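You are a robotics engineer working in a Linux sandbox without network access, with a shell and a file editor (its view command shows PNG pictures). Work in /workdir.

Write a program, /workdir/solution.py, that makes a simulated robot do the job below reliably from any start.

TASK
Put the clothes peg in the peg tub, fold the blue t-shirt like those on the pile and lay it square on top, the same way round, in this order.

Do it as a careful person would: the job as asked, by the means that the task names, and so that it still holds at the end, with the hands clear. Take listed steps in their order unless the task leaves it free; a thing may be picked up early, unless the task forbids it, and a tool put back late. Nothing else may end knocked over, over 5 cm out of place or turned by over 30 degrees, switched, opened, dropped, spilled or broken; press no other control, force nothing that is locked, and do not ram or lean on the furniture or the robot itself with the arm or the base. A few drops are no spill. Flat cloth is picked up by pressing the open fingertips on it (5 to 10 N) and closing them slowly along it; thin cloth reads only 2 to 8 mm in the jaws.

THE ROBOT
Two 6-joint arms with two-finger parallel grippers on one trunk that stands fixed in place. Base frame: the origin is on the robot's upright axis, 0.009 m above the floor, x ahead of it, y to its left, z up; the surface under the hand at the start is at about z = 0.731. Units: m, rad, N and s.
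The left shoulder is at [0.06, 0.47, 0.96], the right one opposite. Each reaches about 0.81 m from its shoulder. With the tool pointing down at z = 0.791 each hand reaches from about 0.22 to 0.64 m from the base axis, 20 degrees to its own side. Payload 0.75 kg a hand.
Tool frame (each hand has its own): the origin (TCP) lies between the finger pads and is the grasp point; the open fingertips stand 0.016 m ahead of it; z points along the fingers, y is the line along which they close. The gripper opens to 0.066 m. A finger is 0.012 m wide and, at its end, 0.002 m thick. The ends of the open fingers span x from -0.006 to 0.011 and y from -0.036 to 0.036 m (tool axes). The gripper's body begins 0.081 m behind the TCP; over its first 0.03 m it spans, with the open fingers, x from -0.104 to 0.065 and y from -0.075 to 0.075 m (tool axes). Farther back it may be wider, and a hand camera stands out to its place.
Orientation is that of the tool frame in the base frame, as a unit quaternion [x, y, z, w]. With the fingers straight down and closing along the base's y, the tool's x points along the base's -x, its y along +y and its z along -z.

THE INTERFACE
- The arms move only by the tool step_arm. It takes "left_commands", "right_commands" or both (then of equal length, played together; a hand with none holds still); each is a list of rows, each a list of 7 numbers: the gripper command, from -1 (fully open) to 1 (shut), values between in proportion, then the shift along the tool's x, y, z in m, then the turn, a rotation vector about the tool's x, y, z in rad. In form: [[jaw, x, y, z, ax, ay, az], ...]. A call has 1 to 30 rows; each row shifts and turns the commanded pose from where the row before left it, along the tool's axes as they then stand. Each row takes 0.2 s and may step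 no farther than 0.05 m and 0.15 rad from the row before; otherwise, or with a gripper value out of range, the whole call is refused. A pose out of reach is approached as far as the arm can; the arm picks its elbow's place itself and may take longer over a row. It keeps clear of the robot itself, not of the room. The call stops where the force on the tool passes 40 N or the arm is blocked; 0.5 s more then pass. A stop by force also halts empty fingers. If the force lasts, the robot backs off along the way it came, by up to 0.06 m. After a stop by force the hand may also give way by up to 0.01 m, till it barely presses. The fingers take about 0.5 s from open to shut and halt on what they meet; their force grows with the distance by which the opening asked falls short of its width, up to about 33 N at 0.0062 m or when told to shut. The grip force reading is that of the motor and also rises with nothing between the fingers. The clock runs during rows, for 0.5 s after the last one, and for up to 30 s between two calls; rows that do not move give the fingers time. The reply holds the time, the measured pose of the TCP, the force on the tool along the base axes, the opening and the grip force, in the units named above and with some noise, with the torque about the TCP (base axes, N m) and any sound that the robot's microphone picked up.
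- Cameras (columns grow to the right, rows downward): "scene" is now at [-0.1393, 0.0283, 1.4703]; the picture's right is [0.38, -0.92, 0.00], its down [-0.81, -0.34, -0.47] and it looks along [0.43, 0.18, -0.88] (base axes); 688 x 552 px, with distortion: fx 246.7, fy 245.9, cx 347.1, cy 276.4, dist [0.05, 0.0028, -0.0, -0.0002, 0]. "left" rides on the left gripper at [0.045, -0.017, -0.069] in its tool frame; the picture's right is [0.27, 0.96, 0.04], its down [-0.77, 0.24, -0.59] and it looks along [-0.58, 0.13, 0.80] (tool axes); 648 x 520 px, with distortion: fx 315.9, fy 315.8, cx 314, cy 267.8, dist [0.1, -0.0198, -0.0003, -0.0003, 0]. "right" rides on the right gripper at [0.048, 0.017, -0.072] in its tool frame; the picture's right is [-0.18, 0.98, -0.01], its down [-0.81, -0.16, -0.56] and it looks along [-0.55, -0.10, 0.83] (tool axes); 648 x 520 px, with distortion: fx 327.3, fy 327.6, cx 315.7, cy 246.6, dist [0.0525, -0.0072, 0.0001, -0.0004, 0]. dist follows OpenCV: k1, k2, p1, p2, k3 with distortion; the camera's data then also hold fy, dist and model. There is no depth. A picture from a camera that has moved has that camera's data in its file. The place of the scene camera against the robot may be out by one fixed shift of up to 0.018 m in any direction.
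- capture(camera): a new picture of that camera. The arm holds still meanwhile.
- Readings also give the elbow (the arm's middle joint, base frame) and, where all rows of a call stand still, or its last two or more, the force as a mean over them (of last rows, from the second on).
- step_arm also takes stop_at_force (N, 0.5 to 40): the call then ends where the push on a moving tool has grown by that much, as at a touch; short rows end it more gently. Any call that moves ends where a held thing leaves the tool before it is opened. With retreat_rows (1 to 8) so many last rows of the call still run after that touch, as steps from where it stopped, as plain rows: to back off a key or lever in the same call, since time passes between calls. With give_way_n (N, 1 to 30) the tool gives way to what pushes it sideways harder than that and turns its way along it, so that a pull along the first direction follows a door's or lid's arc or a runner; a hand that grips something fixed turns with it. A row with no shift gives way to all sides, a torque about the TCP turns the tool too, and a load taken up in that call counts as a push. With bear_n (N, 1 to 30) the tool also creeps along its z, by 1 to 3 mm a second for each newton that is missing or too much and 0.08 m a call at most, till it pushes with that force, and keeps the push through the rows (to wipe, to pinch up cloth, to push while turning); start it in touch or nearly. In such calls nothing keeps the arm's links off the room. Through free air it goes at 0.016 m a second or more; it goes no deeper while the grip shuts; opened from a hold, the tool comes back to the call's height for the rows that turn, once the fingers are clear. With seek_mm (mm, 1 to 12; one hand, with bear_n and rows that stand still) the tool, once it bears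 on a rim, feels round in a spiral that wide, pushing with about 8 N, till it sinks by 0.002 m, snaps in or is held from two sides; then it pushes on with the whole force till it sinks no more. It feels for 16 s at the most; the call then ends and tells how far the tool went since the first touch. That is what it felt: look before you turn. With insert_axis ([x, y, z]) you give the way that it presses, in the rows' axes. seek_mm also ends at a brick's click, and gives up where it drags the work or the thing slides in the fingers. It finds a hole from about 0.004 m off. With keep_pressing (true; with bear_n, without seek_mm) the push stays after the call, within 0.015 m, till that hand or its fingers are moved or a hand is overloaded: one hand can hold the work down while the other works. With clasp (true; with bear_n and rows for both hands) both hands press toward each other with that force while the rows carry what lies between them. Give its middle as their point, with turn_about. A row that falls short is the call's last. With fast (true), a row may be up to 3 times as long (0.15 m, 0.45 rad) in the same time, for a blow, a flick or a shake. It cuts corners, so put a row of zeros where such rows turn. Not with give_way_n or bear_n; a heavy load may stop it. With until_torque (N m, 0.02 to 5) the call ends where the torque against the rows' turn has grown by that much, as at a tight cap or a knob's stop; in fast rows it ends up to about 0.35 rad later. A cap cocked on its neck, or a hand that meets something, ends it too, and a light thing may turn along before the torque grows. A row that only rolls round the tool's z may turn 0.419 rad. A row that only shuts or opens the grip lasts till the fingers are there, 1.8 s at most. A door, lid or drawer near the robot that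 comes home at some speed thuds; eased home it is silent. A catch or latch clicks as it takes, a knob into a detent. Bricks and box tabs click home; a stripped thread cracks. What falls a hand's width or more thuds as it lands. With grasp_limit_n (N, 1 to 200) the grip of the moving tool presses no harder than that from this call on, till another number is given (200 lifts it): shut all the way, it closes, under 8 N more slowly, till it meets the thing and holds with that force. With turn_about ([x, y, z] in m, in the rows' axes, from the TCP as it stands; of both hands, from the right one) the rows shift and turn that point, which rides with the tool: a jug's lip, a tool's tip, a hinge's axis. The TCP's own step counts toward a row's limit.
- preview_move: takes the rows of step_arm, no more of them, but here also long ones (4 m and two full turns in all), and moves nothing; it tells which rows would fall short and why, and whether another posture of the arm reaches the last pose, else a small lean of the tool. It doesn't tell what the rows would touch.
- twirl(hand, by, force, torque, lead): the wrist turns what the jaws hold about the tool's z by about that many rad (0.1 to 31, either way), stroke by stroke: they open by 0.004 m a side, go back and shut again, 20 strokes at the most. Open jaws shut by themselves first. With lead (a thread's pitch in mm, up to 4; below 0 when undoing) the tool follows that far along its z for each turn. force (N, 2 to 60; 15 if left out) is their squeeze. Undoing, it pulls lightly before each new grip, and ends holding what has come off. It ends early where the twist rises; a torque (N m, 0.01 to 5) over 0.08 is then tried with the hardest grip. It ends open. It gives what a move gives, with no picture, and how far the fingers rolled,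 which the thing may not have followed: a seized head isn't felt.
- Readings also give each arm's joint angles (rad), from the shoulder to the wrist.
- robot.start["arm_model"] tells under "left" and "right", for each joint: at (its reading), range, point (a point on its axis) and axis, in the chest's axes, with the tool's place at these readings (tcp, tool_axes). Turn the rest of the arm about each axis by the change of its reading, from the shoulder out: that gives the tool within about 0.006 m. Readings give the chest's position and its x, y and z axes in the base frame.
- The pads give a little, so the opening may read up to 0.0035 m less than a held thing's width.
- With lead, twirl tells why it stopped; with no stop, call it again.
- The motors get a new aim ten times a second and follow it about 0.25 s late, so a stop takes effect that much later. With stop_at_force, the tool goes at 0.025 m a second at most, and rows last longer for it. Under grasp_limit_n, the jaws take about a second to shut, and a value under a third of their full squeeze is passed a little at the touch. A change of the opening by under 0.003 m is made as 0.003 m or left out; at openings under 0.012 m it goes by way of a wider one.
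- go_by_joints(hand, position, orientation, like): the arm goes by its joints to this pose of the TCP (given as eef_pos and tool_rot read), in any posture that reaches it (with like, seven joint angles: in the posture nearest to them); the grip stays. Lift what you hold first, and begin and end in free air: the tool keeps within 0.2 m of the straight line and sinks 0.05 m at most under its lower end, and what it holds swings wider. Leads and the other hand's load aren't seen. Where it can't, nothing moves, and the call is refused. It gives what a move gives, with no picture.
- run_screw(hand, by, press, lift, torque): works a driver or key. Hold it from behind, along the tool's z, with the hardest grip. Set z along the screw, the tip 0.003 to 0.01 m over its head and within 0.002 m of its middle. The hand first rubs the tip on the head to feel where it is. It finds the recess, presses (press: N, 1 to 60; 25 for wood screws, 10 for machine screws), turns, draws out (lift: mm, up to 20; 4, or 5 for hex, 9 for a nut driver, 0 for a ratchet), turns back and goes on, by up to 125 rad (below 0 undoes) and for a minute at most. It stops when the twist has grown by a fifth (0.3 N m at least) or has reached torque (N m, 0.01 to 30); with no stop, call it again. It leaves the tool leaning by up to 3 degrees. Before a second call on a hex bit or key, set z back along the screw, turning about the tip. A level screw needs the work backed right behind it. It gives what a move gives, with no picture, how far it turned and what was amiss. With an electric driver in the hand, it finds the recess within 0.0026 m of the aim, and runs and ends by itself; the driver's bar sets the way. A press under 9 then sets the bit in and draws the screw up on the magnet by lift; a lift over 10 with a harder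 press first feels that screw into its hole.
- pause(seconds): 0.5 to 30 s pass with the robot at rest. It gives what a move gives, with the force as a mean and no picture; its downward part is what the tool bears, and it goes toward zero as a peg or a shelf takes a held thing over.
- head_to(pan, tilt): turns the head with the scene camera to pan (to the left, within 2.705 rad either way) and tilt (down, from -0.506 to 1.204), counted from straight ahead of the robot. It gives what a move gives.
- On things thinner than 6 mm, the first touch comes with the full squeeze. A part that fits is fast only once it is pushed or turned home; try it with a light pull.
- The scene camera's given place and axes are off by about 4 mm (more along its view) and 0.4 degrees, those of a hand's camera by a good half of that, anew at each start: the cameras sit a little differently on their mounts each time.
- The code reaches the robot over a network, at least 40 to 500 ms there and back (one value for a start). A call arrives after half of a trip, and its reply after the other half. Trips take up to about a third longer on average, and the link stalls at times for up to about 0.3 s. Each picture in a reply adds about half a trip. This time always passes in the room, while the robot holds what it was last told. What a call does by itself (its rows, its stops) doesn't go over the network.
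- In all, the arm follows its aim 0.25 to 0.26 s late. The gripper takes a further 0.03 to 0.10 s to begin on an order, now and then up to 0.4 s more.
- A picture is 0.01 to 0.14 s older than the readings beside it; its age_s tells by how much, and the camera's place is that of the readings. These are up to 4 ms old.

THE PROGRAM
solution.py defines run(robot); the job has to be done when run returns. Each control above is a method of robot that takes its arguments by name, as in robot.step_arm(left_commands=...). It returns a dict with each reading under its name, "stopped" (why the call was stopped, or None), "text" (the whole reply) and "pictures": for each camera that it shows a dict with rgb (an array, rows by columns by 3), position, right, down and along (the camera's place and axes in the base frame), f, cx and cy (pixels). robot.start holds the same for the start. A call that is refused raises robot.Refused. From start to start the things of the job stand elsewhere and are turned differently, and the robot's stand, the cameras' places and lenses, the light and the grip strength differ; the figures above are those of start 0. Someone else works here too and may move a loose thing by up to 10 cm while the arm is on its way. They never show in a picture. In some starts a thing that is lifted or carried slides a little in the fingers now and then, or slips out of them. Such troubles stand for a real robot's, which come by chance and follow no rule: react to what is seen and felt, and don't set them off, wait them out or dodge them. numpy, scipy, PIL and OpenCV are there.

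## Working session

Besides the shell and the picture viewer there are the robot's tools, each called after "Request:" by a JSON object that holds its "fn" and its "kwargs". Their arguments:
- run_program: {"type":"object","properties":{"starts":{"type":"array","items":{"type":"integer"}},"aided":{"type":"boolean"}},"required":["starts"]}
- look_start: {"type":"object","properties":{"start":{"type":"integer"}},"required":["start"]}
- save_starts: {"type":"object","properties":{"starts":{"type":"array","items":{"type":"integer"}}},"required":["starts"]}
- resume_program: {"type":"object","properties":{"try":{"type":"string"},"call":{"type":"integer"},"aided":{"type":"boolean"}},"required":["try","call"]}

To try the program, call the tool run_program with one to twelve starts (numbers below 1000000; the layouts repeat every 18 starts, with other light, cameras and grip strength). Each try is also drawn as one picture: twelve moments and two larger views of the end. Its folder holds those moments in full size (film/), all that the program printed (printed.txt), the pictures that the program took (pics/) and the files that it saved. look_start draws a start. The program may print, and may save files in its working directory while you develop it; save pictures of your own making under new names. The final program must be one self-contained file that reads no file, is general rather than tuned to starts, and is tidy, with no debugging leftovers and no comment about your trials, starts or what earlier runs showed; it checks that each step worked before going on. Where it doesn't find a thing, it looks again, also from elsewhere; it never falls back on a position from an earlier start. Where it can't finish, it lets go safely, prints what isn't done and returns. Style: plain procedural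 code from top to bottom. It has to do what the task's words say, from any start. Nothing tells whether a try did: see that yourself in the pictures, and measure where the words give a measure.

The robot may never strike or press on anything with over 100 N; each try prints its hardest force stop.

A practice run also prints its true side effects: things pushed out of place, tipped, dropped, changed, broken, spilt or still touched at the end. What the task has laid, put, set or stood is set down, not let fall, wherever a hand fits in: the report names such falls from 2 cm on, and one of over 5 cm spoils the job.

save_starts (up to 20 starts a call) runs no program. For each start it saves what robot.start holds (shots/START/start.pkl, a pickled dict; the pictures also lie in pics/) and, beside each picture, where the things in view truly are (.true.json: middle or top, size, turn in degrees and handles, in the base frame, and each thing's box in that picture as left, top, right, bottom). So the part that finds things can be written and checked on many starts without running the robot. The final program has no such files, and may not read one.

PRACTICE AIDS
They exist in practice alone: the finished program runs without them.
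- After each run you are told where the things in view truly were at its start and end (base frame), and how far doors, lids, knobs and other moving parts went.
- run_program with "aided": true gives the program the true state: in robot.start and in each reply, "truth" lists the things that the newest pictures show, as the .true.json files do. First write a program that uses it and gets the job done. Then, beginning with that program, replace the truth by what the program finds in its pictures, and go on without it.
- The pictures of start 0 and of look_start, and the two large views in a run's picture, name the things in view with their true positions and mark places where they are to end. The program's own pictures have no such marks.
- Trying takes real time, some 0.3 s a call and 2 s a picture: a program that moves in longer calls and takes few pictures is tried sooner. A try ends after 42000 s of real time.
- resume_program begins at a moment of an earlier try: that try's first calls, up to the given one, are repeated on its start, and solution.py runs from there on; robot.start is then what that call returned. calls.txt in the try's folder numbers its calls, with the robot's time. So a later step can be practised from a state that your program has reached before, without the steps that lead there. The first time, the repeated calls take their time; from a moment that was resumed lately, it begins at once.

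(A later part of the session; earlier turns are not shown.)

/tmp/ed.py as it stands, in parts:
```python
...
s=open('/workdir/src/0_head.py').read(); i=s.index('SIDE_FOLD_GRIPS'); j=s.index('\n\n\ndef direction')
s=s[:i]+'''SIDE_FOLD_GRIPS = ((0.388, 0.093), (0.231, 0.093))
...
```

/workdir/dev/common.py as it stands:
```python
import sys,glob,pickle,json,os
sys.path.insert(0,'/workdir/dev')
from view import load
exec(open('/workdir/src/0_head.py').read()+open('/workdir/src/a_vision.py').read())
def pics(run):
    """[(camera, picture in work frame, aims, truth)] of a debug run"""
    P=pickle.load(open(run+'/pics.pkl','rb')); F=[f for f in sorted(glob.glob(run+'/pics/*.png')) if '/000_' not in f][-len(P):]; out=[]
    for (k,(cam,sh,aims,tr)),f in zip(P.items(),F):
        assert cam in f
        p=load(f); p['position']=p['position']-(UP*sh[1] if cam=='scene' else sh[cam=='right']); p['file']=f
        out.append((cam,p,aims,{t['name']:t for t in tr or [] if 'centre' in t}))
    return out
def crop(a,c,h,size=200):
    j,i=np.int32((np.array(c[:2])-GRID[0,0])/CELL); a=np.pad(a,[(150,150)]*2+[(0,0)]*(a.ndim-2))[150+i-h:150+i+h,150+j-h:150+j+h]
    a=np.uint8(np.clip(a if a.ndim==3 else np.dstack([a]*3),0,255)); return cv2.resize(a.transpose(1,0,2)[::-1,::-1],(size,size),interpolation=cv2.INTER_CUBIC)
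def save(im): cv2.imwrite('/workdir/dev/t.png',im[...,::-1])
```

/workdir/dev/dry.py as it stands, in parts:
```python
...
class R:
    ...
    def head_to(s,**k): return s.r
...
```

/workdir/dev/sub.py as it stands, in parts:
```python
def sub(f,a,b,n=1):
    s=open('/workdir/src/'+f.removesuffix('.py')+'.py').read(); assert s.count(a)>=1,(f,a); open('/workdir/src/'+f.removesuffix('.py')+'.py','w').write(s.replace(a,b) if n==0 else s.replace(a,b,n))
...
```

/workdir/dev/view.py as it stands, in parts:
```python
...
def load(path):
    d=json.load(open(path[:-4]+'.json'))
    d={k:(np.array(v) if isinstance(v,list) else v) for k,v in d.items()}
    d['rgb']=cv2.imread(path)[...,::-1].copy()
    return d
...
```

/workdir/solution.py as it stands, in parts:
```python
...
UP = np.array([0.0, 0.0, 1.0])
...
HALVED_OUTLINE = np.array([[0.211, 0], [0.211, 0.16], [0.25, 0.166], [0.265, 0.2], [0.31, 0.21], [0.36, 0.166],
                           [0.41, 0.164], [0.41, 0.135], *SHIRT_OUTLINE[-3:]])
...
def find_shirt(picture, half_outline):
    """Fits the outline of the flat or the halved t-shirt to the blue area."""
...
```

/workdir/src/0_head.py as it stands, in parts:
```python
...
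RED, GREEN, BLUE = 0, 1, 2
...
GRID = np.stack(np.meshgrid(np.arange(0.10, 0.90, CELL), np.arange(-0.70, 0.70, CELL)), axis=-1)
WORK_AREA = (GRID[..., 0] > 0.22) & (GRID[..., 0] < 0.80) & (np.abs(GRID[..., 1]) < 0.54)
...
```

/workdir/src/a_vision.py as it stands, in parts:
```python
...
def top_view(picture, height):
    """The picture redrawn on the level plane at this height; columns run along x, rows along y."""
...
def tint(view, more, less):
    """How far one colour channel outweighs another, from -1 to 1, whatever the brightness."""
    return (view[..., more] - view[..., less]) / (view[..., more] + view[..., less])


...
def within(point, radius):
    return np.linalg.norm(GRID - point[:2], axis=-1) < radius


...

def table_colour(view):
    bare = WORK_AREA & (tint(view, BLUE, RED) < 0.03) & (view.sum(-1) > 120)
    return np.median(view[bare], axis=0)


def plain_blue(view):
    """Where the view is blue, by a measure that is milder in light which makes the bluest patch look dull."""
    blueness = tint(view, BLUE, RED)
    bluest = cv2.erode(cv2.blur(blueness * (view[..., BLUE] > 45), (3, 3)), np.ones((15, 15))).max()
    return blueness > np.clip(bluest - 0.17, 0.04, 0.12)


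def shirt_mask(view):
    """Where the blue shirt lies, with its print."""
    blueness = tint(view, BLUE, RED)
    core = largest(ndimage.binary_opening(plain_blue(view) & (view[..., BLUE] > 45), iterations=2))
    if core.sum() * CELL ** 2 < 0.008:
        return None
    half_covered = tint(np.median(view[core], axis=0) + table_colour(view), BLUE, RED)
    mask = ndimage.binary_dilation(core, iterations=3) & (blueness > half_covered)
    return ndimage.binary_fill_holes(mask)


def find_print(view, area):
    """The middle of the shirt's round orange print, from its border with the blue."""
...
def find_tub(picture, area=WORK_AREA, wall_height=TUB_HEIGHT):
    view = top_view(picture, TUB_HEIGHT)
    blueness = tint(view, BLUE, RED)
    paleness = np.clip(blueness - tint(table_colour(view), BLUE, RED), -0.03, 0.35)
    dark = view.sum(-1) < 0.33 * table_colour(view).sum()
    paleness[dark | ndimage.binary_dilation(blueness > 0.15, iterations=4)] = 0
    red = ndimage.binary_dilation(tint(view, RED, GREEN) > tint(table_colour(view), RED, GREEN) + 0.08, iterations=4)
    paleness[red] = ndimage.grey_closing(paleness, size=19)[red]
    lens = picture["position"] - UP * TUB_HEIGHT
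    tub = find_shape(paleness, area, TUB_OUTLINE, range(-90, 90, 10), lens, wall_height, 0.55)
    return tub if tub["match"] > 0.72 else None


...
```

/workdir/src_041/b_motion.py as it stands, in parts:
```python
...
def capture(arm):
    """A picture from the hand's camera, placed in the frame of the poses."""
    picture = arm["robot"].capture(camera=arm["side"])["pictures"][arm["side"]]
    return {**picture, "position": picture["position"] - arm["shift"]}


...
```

Request:
{"fn": "run_program", "kwargs": {"starts": [472,473,474,475,476,477,478,479,482,485,486,487]}}

```text
start 472: the program ran to its end; ended at 274 s after 184 calls; force stops 0; side effects: none; picture: runs/057_start472/film.png
truly, at the start (base frame, m): clothes peg middle [0.592, -0.2, 0.746], turned -7.0 degrees; peg tub top [0.566, 0.3, 0.742], turned -87.0 degrees; blue t-shirt middle [0.417, 0.041, 0.741], its own corners (two of the hem, then the upper outer ends) [[0.644, -0.13, 0.74], [0.652, 0.202, 0.741], [0.308, 0.265, 0.746], [0.295, -0.207, 0.741]], the middle of its top edge [0.215, 0.048, 0.74], 100% lying open; folded yellow t-shirt middle [0.379, -0.334, 0.77], turned -100.0 degrees; folded white t-shirt middle [0.378, -0.336, 0.748], turned -103.0 degrees; shaker cap middle [0.25, 0.414, 0.747], turned -47.0 degrees; vinegar bottle middle [0.375, 0.447, 0.788], turned -32.0 degrees; oil bottle middle [0.304, 0.463, 0.788], turned -53.0 degrees; peg tub middle [0.566, 0.3, 0.758], turned -87.0 degrees
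truly, at the end (base frame, m): clothes peg middle [0.564, 0.297, 0.75], turned -176.0 degrees; peg tub top [0.566, 0.3, 0.742], turned -87.0 degrees; blue t-shirt middle [0.409, 0.132, 0.745], its own corners (two of the hem, then the upper outer ends) [[0.251, 0.223, 0.74], [0.573, 0.217, 0.74], [0.595, 0.158, 0.739], [0.248, 0.139, 0.739]], the middle of its top edge [0.403, 0.252, 0.74], 53% lying open; vinegar bottle middle [0.375, 0.447, 0.788], turned -32.0 degrees; oil bottle middle [0.304, 0.463, 0.788], turned -53.0 degrees; cruet stand middle [0.415, 0.597, 0.804], turned -127.0 degrees; pepper shaker middle [0.238, 0.577, 0.763], turned -132.0 degrees; shaker cap middle [0.231, 0.499, 0.747], turned -134.0 degrees; shaker cap middle [0.25, 0.414, 0.747], turned -47.0 degrees; folded yellow t-shirt middle [0.384, -0.333, 0.77], turned -98.0 degrees; green cap middle [0.523, 0.578, 0.748], turned -40.0 degrees; red cap middle [0.542, 0.523, 0.748], turned -49.0 degrees; salt shaker middle [0.231, 0.674, 0.763], turned -127.0 degrees; folded white t-shirt middle [0.381, -0.334, 0.748], turned -98.0 degrees; peg tub middle [0.566, 0.3, 0.758], turned -87.0 degrees; cruet leaflet middle [0.743, 0.674, 0.872], turned -91.0 degrees
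Not done: folding the t-shirt neatly onto the pile (the smoothly lying t-shirt was not found).

start 473: the program ran to its end; ended at 402 s after 228 calls; force stops 0; side effects: none; picture: runs/057_start473/film.png
truly, at the start (base frame, m): clothes peg middle [0.441, -0.19, 0.742], turned -42.0 degrees; peg tub top [0.654, 0.258, 0.737], turned -93.0 degrees; blue t-shirt middle [0.434, 0.04, 0.737], its own corners (two of the hem, then the upper outer ends) [[0.646, -0.152, 0.735], [0.675, 0.18, 0.736], [0.337, 0.294, 0.736], [0.27, -0.148, 0.735]], the middle of its top edge [0.285, 0.085, 0.745], 95% lying open; folded yellow t-shirt middle [0.377, -0.36, 0.765], turned -98.0 degrees; folded white t-shirt middle [0.375, -0.36, 0.744], turned -101.0 degrees; oil bottle middle [0.375, 0.422, 0.786], turned -102.0 degrees; vinegar bottle middle [0.472, 0.387, 0.786], turned -61.0 degrees; shaker cap middle [0.262, 0.411, 0.743], turned -105.0 degrees
truly, at the end (base frame, m): clothes peg middle [0.66, 0.263, 0.746], turned -178.0 degrees; peg tub top [0.655, 0.258, 0.737], turned -93.0 degrees; blue t-shirt middle [0.382, -0.364, 0.789], its own corners (two of the hem, then the upper outer ends) [[0.457, -0.369, 0.781], [0.446, -0.406, 0.791], [0.431, -0.339, 0.776], [0.394, -0.416, 0.786]], the middle of its top edge [0.499, -0.393, 0.772], 28% lying open; oil bottle middle [0.375, 0.422, 0.786], turned -102.0 degrees; pepper shaker middle [0.297, 0.613, 0.76], turned -96.0 degrees; shaker cap middle [0.267, 0.51, 0.743], turned -81.0 degrees; cruet stand middle [0.424, 0.603, 0.804], turned -110.0 degrees; vinegar bottle middle [0.472, 0.387, 0.786], turned -61.0 degrees; folded yellow t-shirt middle [0.383, -0.365, 0.765],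 turned -106.0 degrees; shaker cap middle [0.262, 0.411, 0.743], turned -105.0 degrees; folded white t-shirt middle [0.381, -0.368, 0.744], turned -107.0 degrees; salt shaker middle [0.277, 0.674, 0.76], turned -108.0 degrees; green cap middle [0.529, 0.596, 0.744], turned -64.0 degrees; red cap middle [0.557, 0.5, 0.744], turned -35.0 degrees

start 474: the program ran to its end; ended at 378 s after 203 calls; force stops 0; side effects: none; picture: runs/057_start474/film.png
truly, at the start (base frame, m): clothes peg middle [0.554, -0.206, 0.743], turned 8.0 degrees; peg tub top [0.588, 0.268, 0.738], turned -111.0 degrees; blue t-shirt middle [0.446, 0.021, 0.736], its own corners (two of the hem, then the upper outer ends) [[0.664, -0.163, 0.736], [0.689, 0.169, 0.736], [0.35, 0.281, 0.737], [0.312, -0.222, 0.737]], the middle of its top edge [0.243, 0.036, 0.736], 100% lying open; folded yellow t-shirt middle [0.366, -0.365, 0.765], turned -94.0 degrees; oil bottle middle [0.403, 0.398, 0.788], turned -90.0 degrees; folded white t-shirt middle [0.365, -0.362, 0.744], turned -97.0 degrees; shaker cap middle [0.282, 0.401, 0.744], turned -75.0 degrees; vinegar bottle middle [0.507, 0.378, 0.788], turned -96.0 degrees; peg tub middle [0.588, 0.268, 0.754], turned -111.0 degrees
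truly, at the end (base frame, m): clothes peg middle [0.603, 0.278, 0.747], turned 165.0 degrees; peg tub top [0.593, 0.274, 0.738], turned -109.0 degrees; blue t-shirt middle [0.375, -0.377, 0.788], its own corners (two of the hem, then the upper outer ends) [[0.464, -0.373, 0.777], [0.453, -0.405, 0.786], [0.436, -0.357, 0.776], [0.382, -0.416, 0.785]], the middle of its top edge [0.485, -0.397, 0.775], 29% lying open; oil bottle middle [0.403, 0.398, 0.788], turned -90.0 degrees; pepper shaker middle [0.326, 0.576, 0.761], turned -94.0 degrees; shaker cap middle [0.3, 0.518, 0.744], turned -109.0 degrees; cruet stand middle [0.439, 0.568, 0.806], turned -94.0 degrees; folded yellow t-shirt middle [0.374, -0.374, 0.765], turned -103.0 degrees; shaker cap middle [0.282, 0.401, 0.744], turned -75.0 degrees; vinegar bottle middle [0.507, 0.378, 0.788], turned -96.0 degrees; salt shaker middle [0.319, 0.661, 0.761], turned -53.0 degrees; folded white t-shirt middle [0.374, -0.367, 0.744], turned -107.0 degrees; red cap middle [0.531, 0.445, 0.745], turned -39.0 degrees; green cap middle [0.597, 0.563, 0.745], turned -118.0 degrees; peg tub middle [0.593, 0.274, 0.754], turned -109.0 degrees

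start 475: the program ran to its end; ended at 361 s after 197 calls; force stops 0; side effects: none; picture: runs/057_start475/film.png
truly, at the start (base frame, m): clothes peg middle [0.531, -0.106, 0.747], turned -3.0 degrees; peg tub top [0.492, 0.349, 0.743], turned -72.0 degrees; blue t-shirt middle [0.413, 0.095, 0.741], its own corners (two of the hem, then the upper outer ends) [[0.656, -0.054, 0.74], [0.632, 0.278, 0.741], [0.28, 0.339, 0.742], [0.317, -0.165, 0.742]], the middle of its top edge [0.211, 0.081, 0.74], 100% lying open; peg tub middle [0.492, 0.349, 0.758], turned -72.0 degrees; oil bottle middle [0.293, 0.474, 0.795], turned -75.0 degrees; vinegar bottle middle [0.393, 0.504, 0.795], turned -79.0 degrees; shaker cap middle [0.236, 0.525, 0.749], turned -75.0 degrees; folded yellow t-shirt middle [0.49, -0.296, 0.77], turned -76.0 degrees; red cap middle [0.494, 0.567, 0.75], turned -41.0 degrees; folded white t-shirt middle [0.489, -0.287, 0.749], turned -79.0 degrees
truly, at the end (base frame, m): clothes peg middle [0.486, 0.346, 0.751], turned -165.0 degrees; peg tub top [0.492, 0.349, 0.743], turned -72.0 degrees; blue t-shirt middle [0.473, -0.281, 0.792], its own corners (two of the hem, then the upper outer ends) [[0.568, -0.26, 0.782], [0.565, -0.311, 0.782], [0.505, -0.254, 0.781], [0.51, -0.328, 0.79]], the middle of its top edge [0.586, -0.273, 0.782], 28% lying open; vinegar bottle middle [0.393, 0.504, 0.795], turned -79.0 degrees; oil bottle middle [0.293, 0.474, 0.795], turned -75.0 degrees; cruet stand middle [0.33, 0.63, 0.814], turned -76.0 degrees; shaker cap middle [0.236, 0.525, 0.749], turned -75.0 degrees; red cap middle [0.494, 0.567, 0.75], turned -41.0 degrees; green cap middle [0.445, 0.658, 0.75], turned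 -74.0 degrees; peg tub middle [0.492, 0.349, 0.758], turned -72.0 degrees; folded yellow t-shirt middle [0.487, -0.28, 0.77], turned -90.0 degrees; salt shaker middle [0.194, 0.714, 0.767], turned -93.0 degrees; folded white t-shirt middle [0.486, -0.279, 0.749], turned -88.0 degrees; cruet leaflet middle [0.676, 0.756, 0.877], turned -86.0 degrees

start 476: the program ran to its end; ended at 347 s after 208 calls; force stops 0; side effects: none; picture: runs/057_start476/film.png
truly, at the start (base frame, m): clothes peg middle [0.557, -0.214, 0.743], turned 4.0 degrees; peg tub top [0.546, 0.357, 0.74], turned -119.0 degrees; blue t-shirt middle [0.423, 0.035, 0.739], its own corners (two of the hem, then the upper outer ends) [[0.647, -0.137, 0.737], [0.655, 0.195, 0.737], [0.308, 0.286, 0.738], [0.38, -0.118, 0.762]], the middle of its top edge [0.223, 0.033, 0.737], 98% lying open; folded yellow t-shirt middle [0.329, -0.361, 0.767], turned -86.0 degrees; folded white t-shirt middle [0.33, -0.355, 0.745], turned -89.0 degrees; oil bottle middle [0.353, 0.422, 0.786], turned -133.0 degrees; vinegar bottle middle [0.444, 0.428, 0.786], turned -67.0 degrees; shaker cap middle [0.234, 0.447, 0.744], turned -44.0 degrees; peg tub middle [0.546, 0.357, 0.756], turned -119.0 degrees
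truly, at the end (base frame, m): clothes peg middle [0.55, 0.36, 0.747], turned 150.0 degrees; peg tub top [0.547, 0.357, 0.74], turned -119.0 degrees; blue t-shirt middle [0.324, -0.352, 0.792], its own corners (two of the hem, then the upper outer ends) [[0.4, -0.337, 0.787], [0.389, -0.331, 0.784], [0.387, -0.328, 0.78], [0.335, -0.397, 0.802]], the middle of its top edge [0.441, -0.339, 0.778], 28% lying open; oil bottle middle [0.353, 0.422, 0.786], turned -133.0 degrees; vinegar bottle middle [0.444, 0.428, 0.786], turned -67.0 degrees; cruet stand middle [0.407, 0.59, 0.803], turned -78.0 degrees; pepper shaker middle [0.259, 0.594, 0.761], turned -58.0 degrees; folded yellow t-shirt middle [0.328, -0.359, 0.767], turned -88.0 degrees; red cap middle [0.491, 0.47, 0.746], turned -111.0 degrees; shaker cap middle [0.244, 0.534, 0.744], turned -78.0 degrees; shaker cap middle [0.234, 0.447, 0.744], turned -44.0 degrees; salt shaker middle [0.259, 0.654, 0.761], turned -87.0 degrees; folded white t-shirt middle [0.33, -0.355, 0.745], turned -88.0 degrees; green cap middle [0.524, 0.593, 0.746], turned -117.0 degrees; peg tub middle [0.547, 0.357, 0.756], turned -119.0 degrees; cruet leaflet middle [0.747, 0.667, 0.865], turned -92.0 degrees

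start 477: the program ran to its end; ended at 397 s after 248 calls; force stops 0; side effects: none; picture: runs/057_start477/film.png
truly, at the start (base frame, m): clothes peg middle [0.447, -0.157, 0.743], turned 21.0 degrees; peg tub top [0.397, 0.353, 0.738], turned -85.0 degrees; blue t-shirt middle [0.411, 0.063, 0.737], its own corners (two of the hem, then the upper outer ends) [[0.641, -0.107, 0.736], [0.636, 0.226, 0.737], [0.288, 0.306, 0.736], [0.382, -0.036, 0.765]], the middle of its top edge [0.207, 0.051, 0.736], 96% lying open; peg tub middle [0.397, 0.353, 0.755], turned -85.0 degrees; folded yellow t-shirt middle [0.429, -0.324, 0.766], turned -92.0 degrees; folded white t-shirt middle [0.427, -0.324, 0.744], turned -94.0 degrees; oil bottle middle [0.346, 0.472, 0.786], turned -85.0 degrees; vinegar bottle middle [0.438, 0.467, 0.786], turned -110.0 degrees
truly, at the end (base frame, m): clothes peg middle [0.397, 0.357, 0.747], turned -174.0 degrees; peg tub top [0.398, 0.353, 0.738], turned -85.0 degrees; blue t-shirt middle [0.422, -0.315, 0.789], its own corners (two of the hem, then the upper outer ends) [[0.503, -0.293, 0.777], [0.491, -0.316, 0.783], [0.464, -0.286, 0.777], [0.441, -0.349, 0.788]], the middle of its top edge [0.536, -0.331, 0.778], 26% lying open; oil bottle middle [0.346, 0.472, 0.786], turned -85.0 degrees; vinegar bottle middle [0.438, 0.467, 0.786], turned -110.0 degrees; cruet stand middle [0.342, 0.616, 0.804], turned -95.0 degrees; peg tub middle [0.398, 0.353, 0.755], turned -85.0 degrees; red cap middle [0.477, 0.609, 0.745], turned -94.0 degrees; pepper shaker middle [0.208, 0.594, 0.761], turned -98.0 degrees; shaker cap middle [0.208, 0.463, 0.744], turned -98.0 degrees; folded yellow t-shirt middle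 [0.435, -0.321, 0.766], turned -89.0 degrees; folded white t-shirt middle [0.431, -0.32, 0.744], turned -90.0 degrees; green cap middle [0.463, 0.693, 0.745], turned -108.0 degrees; salt shaker middle [0.187, 0.65, 0.761], turned -55.0 degrees; cruet leaflet middle [0.699, 0.704, 0.869], turned -88.0 degrees

start 478: the program ran to its end; ended at 414 s after 256 calls; force stops 0; side effects: none; picture: runs/057_start478/film.png
truly, at the start (base frame, m): clothes peg middle [0.481, -0.145, 0.749], turned -36.0 degrees; peg tub top [0.57, 0.334, 0.745], turned -81.0 degrees; blue t-shirt middle [0.435, 0.069, 0.744], its own corners (two of the hem, then the upper outer ends) [[0.66, -0.109, 0.743], [0.671, 0.224, 0.743], [0.327, 0.32, 0.743], [0.313, -0.063, 0.762]], the middle of its top edge [0.233, 0.069, 0.743], 100% lying open; peg tub middle [0.57, 0.334, 0.761], turned -81.0 degrees; oil bottle middle [0.34, 0.419, 0.797], turned -100.0 degrees; vinegar bottle middle [0.465, 0.495, 0.797], turned -93.0 degrees; shaker cap middle [0.254, 0.444, 0.751], turned -135.0 degrees; folded yellow t-shirt middle [0.45, -0.346, 0.772], turned -89.0 degrees; folded white t-shirt middle [0.448, -0.342, 0.751], turned -92.0 degrees; shaker cap middle [0.267, 0.551, 0.751], turned -95.0 degrees; red cap middle [0.541, 0.61, 0.752], turned -121.0 degrees; cruet stand middle [0.397, 0.637, 0.816], turned -97.0 degrees; pepper shaker middle [0.253, 0.612, 0.769], turned -72.0 degrees
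truly, at the end (base frame, m): clothes peg middle [0.572, 0.332, 0.753], turned -170.0 degrees; peg tub top [0.571, 0.334, 0.745], turned -81.0 degrees; blue t-shirt middle [0.444, -0.339, 0.797], its own corners (two of the hem, then the upper outer ends) [[0.539, -0.315, 0.789], [0.522, -0.337, 0.784], [0.485, -0.323, 0.783], [0.48, -0.385, 0.799]], the middle of its top edge [0.557, -0.348, 0.784], 27% lying open; oil bottle middle [0.34, 0.419, 0.797], turned -100.0 degrees; vinegar bottle middle [0.465, 0.495, 0.797], turned -93.0 degrees; shaker cap middle [0.267, 0.551, 0.751], turned -95.0 degrees; shaker cap middle [0.254, 0.444, 0.751], turned -135.0 degrees; pepper shaker middle [0.253, 0.612, 0.769], turned -72.0 degrees; cruet stand middle [0.397, 0.637, 0.816], turned -97.0 degrees; folded yellow t-shirt middle [0.452, -0.34, 0.772], turned -92.0 degrees; salt shaker middle [0.287, 0.695, 0.769], turned -50.0 degrees; folded white t-shirt middle [0.452, -0.339, 0.751], turned -92.0 degrees; red cap middle [0.541, 0.61, 0.752], turned -121.0 degrees; green cap middle [0.541, 0.679, 0.752], turned -123.0 degrees; peg tub middle [0.571, 0.334, 0.761], turned -81.0 degrees

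start 479: the program ran to its end; ended at 395 s after 220 calls; force stops 0; side effects: none; picture: runs/057_start479/film.png
truly, at the start (base frame, m): clothes peg middle [0.557, -0.247, 0.756], turned -19.0 degrees; peg tub top [0.514, 0.291, 0.752], turned -111.0 degrees; blue t-shirt middle [0.417, -0.033, 0.751], its own corners (two of the hem, then the upper outer ends) [[0.638, -0.214, 0.75], [0.568, -0.014, 0.775], [0.324, 0.23, 0.751], [0.287, -0.273, 0.75]], the middle of its top edge [0.218, -0.015, 0.75], 99% lying open; folded yellow t-shirt middle [0.383, -0.418, 0.779], turned -74.0 degrees; folded white t-shirt middle [0.381, -0.414, 0.758], turned -76.0 degrees; oil bottle middle [0.366, 0.344, 0.804], turned -129.0 degrees; shaker cap middle [0.251, 0.384, 0.758], turned -48.0 degrees; vinegar bottle middle [0.442, 0.38, 0.804], turned -94.0 degrees; peg tub middle [0.514, 0.291, 0.769], turned -111.0 degrees
truly, at the end (base frame, m): clothes peg middle [0.521, 0.298, 0.76], turned 162.0 degrees; peg tub top [0.516, 0.291, 0.752], turned -111.0 degrees; blue t-shirt middle [0.39, -0.411, 0.804], its own corners (two of the hem, then the upper outer ends) [[0.472, -0.368, 0.791], [0.478, -0.406, 0.791], [0.428, -0.379, 0.791], [0.425, -0.436, 0.803]], the middle of its top edge [0.497, -0.383, 0.791], 29% lying open; folded yellow t-shirt middle [0.386, -0.417, 0.779], turned -73.0 degrees; salt shaker middle [0.296, 0.565, 0.776], turned -100.0 degrees; pepper shaker middle [0.263, 0.515, 0.776], turned -88.0 degrees; cruet stand middle [0.436, 0.523, 0.823], turned -106.0 degrees; shaker cap middle [0.292, 0.463, 0.758], turned -94.0 degrees; vinegar bottle middle [0.442, 0.38, 0.804], turned -94.0 degrees; folded white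 t-shirt middle [0.387, -0.414, 0.758], turned -75.0 degrees; oil bottle middle [0.366, 0.344, 0.804], turned -129.0 degrees; shaker cap middle [0.251, 0.384, 0.758], turned -48.0 degrees; red cap middle [0.514, 0.405, 0.759], turned -51.0 degrees; green cap middle [0.571, 0.53, 0.759], turned -92.0 degrees; peg tub middle [0.516, 0.291, 0.769], turned -111.0 degrees; napkin middle [0.455, 0.829, 0.751], its own corners [[0.294, 1.021, 0.751], [0.267, 0.679, 0.751], [0.607, 0.645, 0.753], [0.635, 0.987, 0.751]], 100% lying open

start 482: the program ran to its end; ended at 347 s after 241 calls; force stops 1, the hardest at 46 N; side effects: none; picture: runs/057_start482/film.png
truly, at the start (base frame, m): clothes peg middle [0.481, -0.272, 0.752], turned -9.0 degrees; peg tub top [0.555, 0.27, 0.747], turned -105.0 degrees; blue t-shirt middle [0.423, -0.048, 0.747], its own corners (two of the hem, then the upper outer ends) [[0.635, -0.234, 0.745], [0.67, 0.098, 0.745], [0.299, 0.167, 0.745], [0.28, -0.279, 0.746]], the middle of its top edge [0.228, -0.018, 0.745], 98% lying open; folded yellow t-shirt middle [0.315, -0.41, 0.775], turned -106.0 degrees; folded white t-shirt middle [0.313, -0.411, 0.753], turned -108.0 degrees; oil bottle middle [0.366, 0.331, 0.798], turned -41.0 degrees; shaker cap middle [0.289, 0.361, 0.753], turned -102.0 degrees
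truly, at the end (base frame, m): clothes peg middle [0.556, 0.272, 0.756], turned 174.0 degrees; peg tub top [0.556, 0.27, 0.747], turned -105.0 degrees; blue t-shirt middle [0.403, 0.139, 0.75], its own corners (two of the hem, then the upper outer ends) [[0.252, 0.228, 0.745], [0.541, 0.229, 0.765], [0.576, 0.185, 0.744], [0.238, 0.172, 0.744]], the middle of its top edge [0.396, 0.256, 0.745], 52% lying open; pepper shaker middle [0.299, 0.522, 0.771], turned -139.0 degrees; folded yellow t-shirt middle [0.337, -0.419, 0.775], turned -114.0 degrees; salt shaker middle [0.328, 0.596, 0.771], turned -103.0 degrees; cruet stand middle [0.435, 0.504, 0.816], turned -96.0 degrees; shaker cap middle [0.314, 0.466, 0.753], turned -110.0 degrees; folded white t-shirt middle [0.336, -0.413, 0.753], turned -116.0 degrees; oil bottle middle [0.366, 0.331, 0.798], turned -41.0 degrees; shaker cap middle [0.289, 0.361, 0.753], turned -102.0 degrees; vinegar bottle middle [0.528, 0.374, 0.798], turned -111.0 degrees; red cap middle [0.576, 0.422, 0.754], turned -44.0 degrees; green cap middle [0.598, 0.514, 0.754], turned -111.0 degrees; peg tub middle [0.556, 0.27, 0.763], turned -105.0 degrees; napkin middle [0.489, 0.815, 0.746], its own corners [[0.336, 1.012, 0.747], [0.296, 0.671, 0.746], [0.634, 0.625, 0.748], [0.674, 0.966, 0.746]], 100% lying open
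Not done: folding the t-shirt neatly onto the pile (an arm could not go its way).

start 485: the program ran to its end; ended at 401 s after 246 calls; force stops 0; side effects: none; picture: runs/057_start485/film.png
truly, at the start (base frame, m): clothes peg middle [0.574, -0.193, 0.755], turned 0.0 degrees; peg tub top [0.531, 0.345, 0.751], turned -101.0 degrees; blue t-shirt middle [0.429, 0.012, 0.75], its own corners (two of the hem, then the upper outer ends) [[0.668, -0.145, 0.748], [0.533, 0.052, 0.758], [0.312, 0.266, 0.749], [0.323, -0.239, 0.749]], the middle of its top edge [0.23, 0.011, 0.748], 98% lying open; oil bottle middle [0.334, 0.398, 0.799], turned -66.0 degrees; vinegar bottle middle [0.422, 0.408, 0.799], turned -111.0 degrees; shaker cap middle [0.244, 0.393, 0.756], turned -78.0 degrees; folded yellow t-shirt middle [0.441, -0.367, 0.778], turned -84.0 degrees; peg tub middle [0.531, 0.345, 0.767], turned -101.0 degrees; folded white t-shirt middle [0.441, -0.362, 0.757], turned -87.0 degrees
truly, at the end (base frame, m): clothes peg middle [0.544, 0.348, 0.759], turned 172.0 degrees; peg tub top [0.534, 0.346, 0.751], turned -100.0 degrees; blue t-shirt middle [0.438, -0.358, 0.801], its own corners (two of the hem, then the upper outer ends) [[0.528, -0.347, 0.79], [0.51, -0.376, 0.793], [0.484, -0.323, 0.791], [0.471, -0.402, 0.798]], the middle of its top edge [0.556, -0.363, 0.79], 30% lying open; vinegar bottle middle [0.422, 0.408, 0.799], turned -111.0 degrees; oil bottle middle [0.334, 0.398, 0.799], turned -66.0 degrees; cruet stand middle [0.383, 0.575, 0.817], turned -99.0 degrees; folded yellow t-shirt middle [0.448, -0.364, 0.778], turned -92.0 degrees; salt shaker middle [0.289, 0.646, 0.773], turned -130.0 degrees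; pepper shaker middle [0.234, 0.597, 0.773], turned -39.0 degrees; shaker cap middle [0.228, 0.489, 0.756], turned -98.0 degrees; green cap middle [0.499, 0.601, 0.757], turned -127.0 degrees; folded white t-shirt middle [0.448, -0.364, 0.757], turned -93.0 degrees; red cap middle [0.541, 0.479, 0.757], turned -115.0 degrees; shaker cap middle [0.244, 0.393, 0.756], turned -78.0 degrees; peg tub middle [0.534, 0.346, 0.767], turned -100.0 degrees; cruet leaflet middle [0.728, 0.663, 0.875], turned -89.0 degrees

start 486: the program ran to its end; ended at 285 s after 189 calls; force stops 0; side effects: none; picture: runs/057_start486/film.png
truly, at the start (base frame, m): clothes peg middle [0.473, -0.148, 0.739], turned -20.0 degrees; peg tub top [0.525, 0.372, 0.735], turned -113.0 degrees; blue t-shirt middle [0.422, 0.097, 0.734], its own corners (two of the hem, then the upper outer ends) [[0.66, -0.057, 0.733], [0.641, 0.274, 0.733], [0.289, 0.337, 0.733], [0.39, -0.059, 0.757]], the middle of its top edge [0.221, 0.079, 0.733], 100% lying open; oil bottle middle [0.29, 0.473, 0.787], turned -74.0 degrees; vinegar bottle middle [0.403, 0.491, 0.787], turned -99.0 degrees; peg tub middle [0.525, 0.372, 0.752], turned -113.0 degrees; shaker cap middle [0.227, 0.518, 0.741], turned -61.0 degrees; red cap middle [0.48, 0.6, 0.742], turned -106.0 degrees; cruet stand middle [0.342, 0.656, 0.806], turned -89.0 degrees; folded yellow t-shirt middle [0.413, -0.313, 0.762], turned -79.0 degrees; folded white t-shirt middle [0.412, -0.306, 0.741], turned -82.0 degrees
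truly, at the end (base frame, m): clothes peg middle [0.522, 0.374, 0.744], turned 157.0 degrees; peg tub top [0.525, 0.372, 0.735], turned -113.0 degrees; blue t-shirt middle [0.411, -0.298, 0.785], its own corners (two of the hem, then the upper outer ends) [[0.491, -0.268, 0.775], [0.493, -0.309, 0.777], [0.483, -0.258, 0.774], [0.423, -0.331, 0.782]], the middle of its top edge [0.526, -0.278, 0.773], 29% lying open; vinegar bottle middle [0.403, 0.491, 0.787], turned -99.0 degrees; oil bottle middle [0.29, 0.473, 0.787], turned -74.0 degrees; red cap middle [0.48, 0.6, 0.742], turned -106.0 degrees; cruet stand middle [0.342, 0.656, 0.806], turned -89.0 degrees; shaker cap middle [0.227, 0.518, 0.741], turned -61.0 degrees; folded yellow t-shirt middle [0.414, -0.306, 0.762], turned -86.0 degrees; peg tub middle [0.525, 0.372, 0.752], turned -113.0 degrees; folded white t-shirt middle [0.413, -0.305, 0.741], turned -87.0 degrees; green cap middle [0.447, 0.732, 0.742], turned -76.0 degrees; salt shaker middle [0.189, 0.712, 0.759], turned -51.0 degrees; cruet leaflet middle [0.678, 0.754, 0.86], turned -85.0 degrees

start 487: the program ran to its end; ended at 291 s after 207 calls; force stops 0; side effects: none; picture: runs/057_start487/film.png
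truly, at the start (base frame, m): clothes peg middle [0.644, -0.111, 0.742], turned 12.0 degrees; peg tub top [0.457, 0.377, 0.737], turned -50.0 degrees; blue t-shirt middle [0.414, 0.082, 0.736], its own corners (two of the hem, then the upper outer ends) [[0.658, -0.051, 0.735], [0.618, 0.278, 0.735], [0.378, 0.163, 0.748], [0.321, -0.174, 0.735]], the middle of its top edge [0.213, 0.07, 0.735], 95% lying open; folded yellow t-shirt middle [0.395, -0.312, 0.764], turned -77.0 degrees; folded white t-shirt middle [0.394, -0.304, 0.743], turned -79.0 degrees; oil bottle middle [0.283, 0.422, 0.786], turned -77.0 degrees; peg tub middle [0.457, 0.377, 0.752], turned -50.0 degrees; vinegar bottle middle [0.372, 0.475, 0.786], turned -89.0 degrees; red cap middle [0.425, 0.536, 0.744], turned -118.0 degrees
truly, at the end (base frame, m): clothes peg middle [0.456, 0.374, 0.745], turned -142.0 degrees; peg tub top [0.457, 0.377, 0.737], turned -50.0 degrees; blue t-shirt middle [0.379, -0.305, 0.787], its own corners (two of the hem, then the upper outer ends) [[0.45, -0.264, 0.778], [0.433, -0.3, 0.782], [0.41, -0.268, 0.776], [0.406, -0.327, 0.792]], the middle of its top edge [0.504, -0.296, 0.776], 29% lying open; vinegar bottle middle [0.372, 0.475, 0.786], turned -89.0 degrees; oil bottle middle [0.283, 0.422, 0.786], turned -77.0 degrees; cruet stand middle [0.3, 0.626, 0.804], turned -84.0 degrees; peg tub middle [0.457, 0.377, 0.752], turned -50.0 degrees; green cap middle [0.441, 0.643, 0.744], turned -104.0 degrees; folded yellow t-shirt middle [0.393, -0.308, 0.764], turned -76.0 degrees; folded white t-shirt middle [0.393, -0.301, 0.743], turned -78.0 degrees; cruet leaflet middle [0.646, 0.759, 0.856], turned -84.0 degrees
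```

```bash
cd /workdir && cp solution.py final_057.py && rm -rf src_057 && cp -r src src_057
python3 dev/um.py 057; python3 - <<'EOF'
exec(open('/workdir/dev/common.py').read())
for f in sorted(glob.glob('/workdir/runs/057*472/pics/*scene.png'))[-11:]:
    p=load(f); p['position']=p['position']-UP*.74; s=find_shirt(p,HALVED_OUTLINE); print(f[-13:-10],s['hem'].round(3),*np.round([s['heading'],s['scale'],s['match']],2))
EOF
grep -v step_arm runs/057*482/calls.txt | cut -d' ' -f1,2 | tail -18 | paste -s; ls runs/057*482/film | paste -s
```

```text
472 unfinished
473 N-109 F 112 R -86 L  95 rect 228 x 183 turn  -2 fill 91 short -5 [ 0.38  -0.094] 6
474 N-102 F 108 R -98 L  94 rect 214 x 196 turn   0 fill 93 short -1 [ 0.374 -0.09 ] 0
475 N-118 F 101 R -92 L 103 rect 228 x 199 turn  -0 fill 91 short 10 [ 0.418 -0.078] 22
476 N-108 F 119 R -87 L 103 rect 237 x 192 turn  -3 fill 87 short -8 [ 0.312 -0.116] -8
477 N-108 F  98 R -85 L 104 rect 216 x 182 turn  -5 fill 92 short 11 [ 0.416 -0.072] 14
478 N-113 F 106 R -87 L  98 rect 226 x 190 turn   2 fill 89 short -1 [ 0.412 -0.076] 17
479 N -94 F 121 R-102 L  99 rect 220 x 207 turn  -0 fill 88 short -8 [ 0.36  -0.098] -10
482 unfinished
485 N-110 F 107 R -93 L 102 rect 223 x 197 turn  -4 fill 91 short 4 [ 0.398 -0.082] 9
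486 N-102 F 107 R -85 L 105 rect 216 x 192 turn  -2 fill 90 short -2 [ 0.374 -0.094] 2
487 N-117 F 106 R -86 L 112 rect 232 x 188 turn  -6 fill 92 short 4 [ 0.348 -0.092] 6
105 [0.451 0.461] 264.61 0.99 0.45
106 [ 0.411 -0.178] 90.28 1.0 0.62
114 [ 0.409 -0.182] 89.99 1.01 0.63
134 [ 0.411 -0.181] 90.18 1.01 0.63
135 [ 0.412 -0.18 ] 90.58 1.0 0.62
138 [ 0.407 -0.18 ] 90.02 1.0 0.61
142 [0.421 0.47 ] 269.2 1.01 0.34
148 [ 0.41  -0.179] 90.17 1.0 0.64
160 [ 0.416 -0.185] 91.13 1.01 0.62
185 [ 0.414 -0.186] 90.76 1.01 0.64
208 [ 0.416 -0.185] 91.13 1.01 0.63
45 58.1	46 58.4	49 62.8	56 71.0	63 78.9	66 82.0	67 82.9	68 84.0	86 119.8	87 120.1	93 136.9	117 169.8	134 197.6	135 198.6	179 252.3	190 275.1	214 308.9	237 342.5
00_0s.png	01_27s.png	02_44s.png	03_71s.png	04_84s.png	05_120s.png	06_137s.png	07_193s.png	08_246s.png	09_290s.png	10_325s.png	11_347s.png
```

View /workdir/dev/t.png

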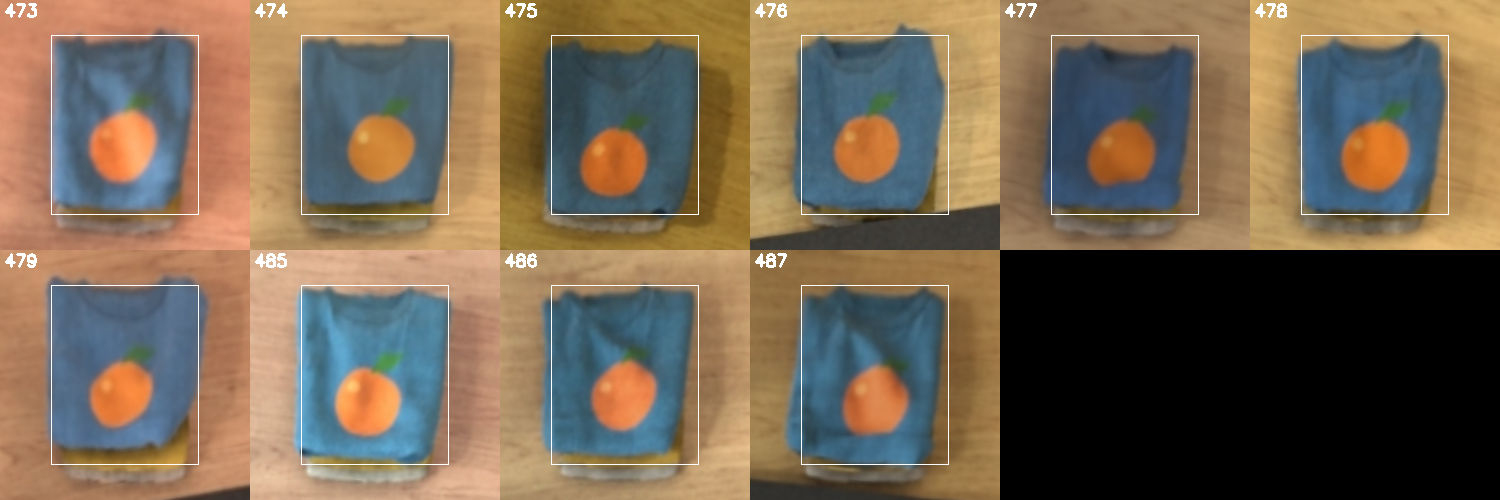

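```bash
cd /workdir && python3 - <<'EOF'
exec(open('/workdir/dev/common.py').read())
best_match=lambda f:f
for n in ('105','106'):
    p=load(glob.glob('/workdir/runs/057*472/pics/%s_scene.png'%n)[0]); p['position']=p['position']-UP*.74
    for s in find_shirt(p,HALVED_OUTLINE): print(n,s['hem'].round(3),*np.round([s['heading'],s['scale'],s['match']],2))
S=330; row=[crop(top_view(p,.003),(.4,.12),130,S)]
row.append(crop(top_view(load(sorted(glob.glob('/workdir/runs/057*482/pics/*scene.png'))[-5]),.748),(.4,.08),130,S))
row.append(crop(top_view(load(sorted(glob.glob('/workdir/runs/057*482/pics/*scene.png'))[-4]),.748),(.4,.08),130,S))
im=cv2.imread(glob.glob('/workdir/runs/057*482/film/08*')[0])[...,::-1]; h,w=im.shape[:2]; row.append(cv2.resize(im[:int(h*.7),int(w*.15):int(w*.85)],(int(S*1.25),S),interpolation=cv2.INTER_AREA))
save(np.hstack(row))
EOF
sed -n 135,179p runs/057*482/calls.txt | sed 's/ s step_arm//' | paste -s
```

```text
105 [0.102 0.161] -10.81 0.54 0.19
105 [0.062 0.152] -0.06 0.72 0.23
105 [ 0.479 -0.029] 129.23 0.74 0.18
105 [0.47  0.005] 137.62 0.69 0.22
105 [0.466 0.207] 204.1 0.58 0.23
105 [0.451 0.461] 264.61 0.99 0.45
106 [0.103 0.13 ] -2.35 0.54 0.27
106 [0.111 0.08 ] 19.01 0.55 0.27
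106 [ 0.411 -0.178] 90.28 1.0 0.62
106 [ 0.411 -0.178] 90.28 1.0 0.62
106 [0.458 0.192] 200.09 0.56 0.26
106 [0.453 0.462] 264.33 0.99 0.46
135 198.6 s capture	136 202.2	137 203.8	138 205.1	139 205.9	140 206.7	141 207.4	142 208.8	143 209.7	144 210.4	145 211.2	146 212.0	147 213.0	148 213.8	149 214.6	150 220.2	151 221.4	152 222.5	153 223.3	154 224.3	155 225.1	156 225.9	157 226.7	158 227.7	159 228.5	160 229.2	161 230.0	162 230.8	163 231.6	164 232.4	165 233.2	166 233.9	167 234.7	168 235.5	169 236.3	170 237.1	171 238.2	172 239.2	173 241.0	174 244.6	175 246.2	176 247.2	177 248.6	178 252.2	179 252.3 s capture
```

View /workdir/dev/t.png

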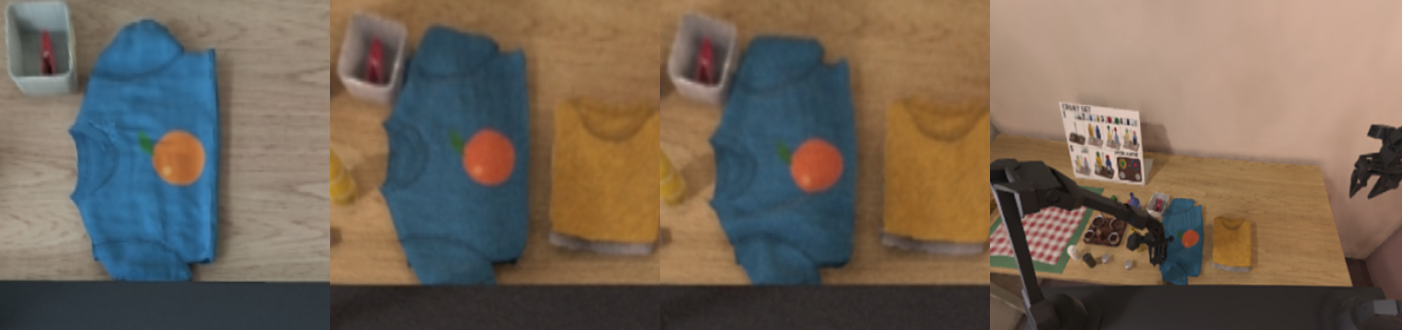

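```bash
cd /workdir && cat > dev/st.py <<'EOF'
exec(open('/workdir/dev/common.py').read())
if not os.path.exists('/tmp/first.pkl'):
    D={}
    for run in sorted(glob.glob('/workdir/runs/0[2-5]*')):
        f=glob.glob(run+'/pics/00[34]_scene.png')
        if f and abs(load(f[0])['right'][0])<.01 and 'head_to' in open(run+'/calls.txt').readline(): p=load(f[0]); p['position']=p['position']-UP*.74; D[run.split('start')[-1]]=p
    for n,p,T in pickle.load(open('/tmp/scenes.pkl','rb')): D.setdefault(str(n),p)
    pickle.dump(D,open('/tmp/first.pkl','wb'))
R=[]
for n,p in pickle.load(open('/tmp/first.pkl','rb')).items():
    v=top_view(p,.003); bl=tint(v,BLUE,RED); pk=cv2.erode(cv2.blur(bl*(v[...,BLUE]>45),(3,3)),np.ones((15,15))); st=(GRID[...,0]<.18)&(abs(GRID[...,1])<.3)
    m=shirt_mask(v); inner=ndimage.binary_erosion(m&WORK_AREA&(bl>0),iterations=4)
    R.append((int(n),pk.max(),np.percentile(bl[inner],1),np.median(v[inner][:,2]),np.median(bl[st]),np.median(v[st][:,2]),(m&st).sum()))
R=np.array(R); np.set_printoptions(precision=2,suppress=True,linewidth=150); print(len(R),'n bluest p1 B stand standB leak'); print(R[np.argsort(-R[:,4])][:9])
for k in (2,4): c=np.polyfit(R[:,1],R[:,k],1); print(c,np.percentile(R[:,k]-np.polyval(c,R[:,1]),[0,2,98,100]))
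print(np.percentile(R[:,5]/R[:,3],[0,50,100]),'leaks',R[R[:,6]>0,0])
EOF
python3 dev/st.py; cat > solution.py <<'EOF'
def run(robot):
    s = robot.start
    open('log.txt', 'w').write('\n'.join(f"{h} {[s[h + '_' + k] for k in ('eef_pos', 'tool_rot', 'ft_force', 'moment', 'gripper_width')]}" for h in ('left', 'right')) + '\n')
    for camera in ('scene', 'right', 'left'):
        robot.capture(camera=camera)
    robot.head_to(pan=2.5, tilt=0)
    robot.capture(camera='scene')
EOF
```

```text
205 n bluest p1 B stand standB leak
[[  472.       0.51     0.44   144.97     0.13    65.13 10570.  ]
 [  373.       0.45     0.37   157.85     0.09    61.04     0.  ]
 [  236.       0.44     0.35   129.79     0.08    57.67     0.  ]
 [  470.       0.44     0.37   158.24     0.03    56.29     0.  ]
 [  375.       0.44     0.36   129.73     0.03    49.62     0.  ]
 [  186.       0.43     0.36   165.39     0.02    62.19     0.  ]
 [  218.       0.38     0.3    122.58     0.02    52.73     0.  ]
 [  324.       0.36     0.28   135.31     0.02    60.51     0.  ]
 [  393.       0.37     0.3    142.24     0.02    55.06     0.  ]]
[ 0.8 -0. ] [-0.08 -0.03  0.02  0.03]
[ 0.62 -0.26] [-0.07 -0.06  0.07  0.07]
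[0.33 0.42 0.58] leaks [472.]
```

```bash
cd /workdir && python3 - <<'EOF'
exec(open('/workdir/dev/sub.py').read())
s=open('src/a_vision.py').read()
a,b=s.index('def table_colour'),s.index('def shirt_mask')
s=s[:a]+'''def plain_blue(view):
    """Where the view is blue, judged against its bluest patch, since the light tinges everything alike."""
    blueness = tint(view, BLUE, RED)
    bluest = cv2.erode(cv2.blur(blueness * (view[..., BLUE] > 45), (3, 3)), np.ones((15, 15))).max()
    return blueness > max(0.6 * bluest - 0.08, 0.04)


def table_colour(view):
    bare = WORK_AREA & ~plain_blue(view) & (view.sum(-1) > 120)
    return np.median(view[bare], axis=0)


'''+s[b:]
open('src/a_vision.py','w').write(s)
sub('a_vision.py','ndimage.binary_dilation(blueness > 0.15, iterations=4)','ndimage.binary_dilation(plain_blue(view) & (blueness > 0.15), iterations=4)')
EOF
cat > dev/cmp3.py <<'EOF'
exec(open('/workdir/dev/common.py').read())
from multiprocessing import Pool
cv2.setNumThreads(1)
O={}; exec(open('/workdir/src_057/0_head.py').read()+open('/workdir/src_057/a_vision.py').read(),O)
def diff(tag,a,b,tol):
    a,b=[x['middle'] if isinstance(x,dict) else x for x in (a,b)]
    if (a is None)!=(b is None) or a is not None and np.linalg.norm(a-b)>tol: print(tag,a,b,flush=True)
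def scene(a):
    n,p=a; v=top_view(p,.003); a,b=O['shirt_mask'](v),shirt_mask(v)
    if (a^b).sum()>300: print(n,'mask +',(b&~a).sum(),'-',(a&~b).sum(),flush=True)
    diff(n+' tub',O['find_tub'](p),find_tub(p),.003); diff(n+' print',O['find_print'](v,a),find_print(v,b),.001)
def hands(run):
    try: P=pics(run)
    except Exception: return
    H=[p for p in P if p[0]!='scene']
    for cam,p,aims,T in H[:2]: v=top_view(p,.003); area=within(aims[cam=='right'],.08); diff(run[-12:]+cam+' print',O['find_print'](v,area),find_print(v,area),.001)
    cam,p,aims,T=H[2]; area=within(aims[0],.08); diff(run[-12:]+' handtub',O['find_tub'](p,area,0),find_tub(p,area,0),.003)
    for cam,p,aims,T in [p for p in P if p[0]=='scene'][-14:-1]:
        v=top_view(p,.058); a,b=O['shirt_mask'](v),shirt_mask(v)
        if a is not None and (b is None or (a^b).sum()>300): print(run[-12:],p['file'][-13:-10],'mask',b is None or ((b&~a).sum(),(a&~b).sum()),flush=True)
with Pool(2) as W:
    W.map(scene,list(pickle.load(open('/tmp/first.pkl','rb')).items()))
    W.map(hands,[r for r in glob.glob('/workdir/runs/03[1-7]*')+glob.glob('/workdir/runs/041*') if os.path.exists(r+'/peg.pkl')])
print('done')
EOF
timeout 560 python3 dev/cmp3.py 2>&1 | tail -20 | cut -c1-120
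```

```text
    return list(map(*args))
  File "/workdir/dev/cmp3.py", line 17, in hands
    cam,p,aims,T=H[2]; area=within(aims[0],.08); diff(run[-12:]+' handtub',O['find_tub'](p,area,0),find_tub(p,area,0),.0
                 ~^^^
IndexError: list index out of range
"""

The above exception was the direct cause of the following exception:

Traceback (most recent call last):
  File "/workdir/dev/cmp3.py", line 23, in <module>
    W.map(hands,[r for r in glob.glob('/workdir/runs/03[1-7]*')+glob.glob('/workdir/runs/041*') if os.path.exists(r+'/pe
    ~~~~~^^^^^^^^^^^^^^^^^^^^^^^^^^^^^^^^^^^^^^^^^^^^^^^^^^^^^^^^^^^^^^^^^^^^^^^^^^^^^^^^^^^^^^^^^^^^^^^^^^^^^^^^^^^^^^^
IndexError: list index out of range
```

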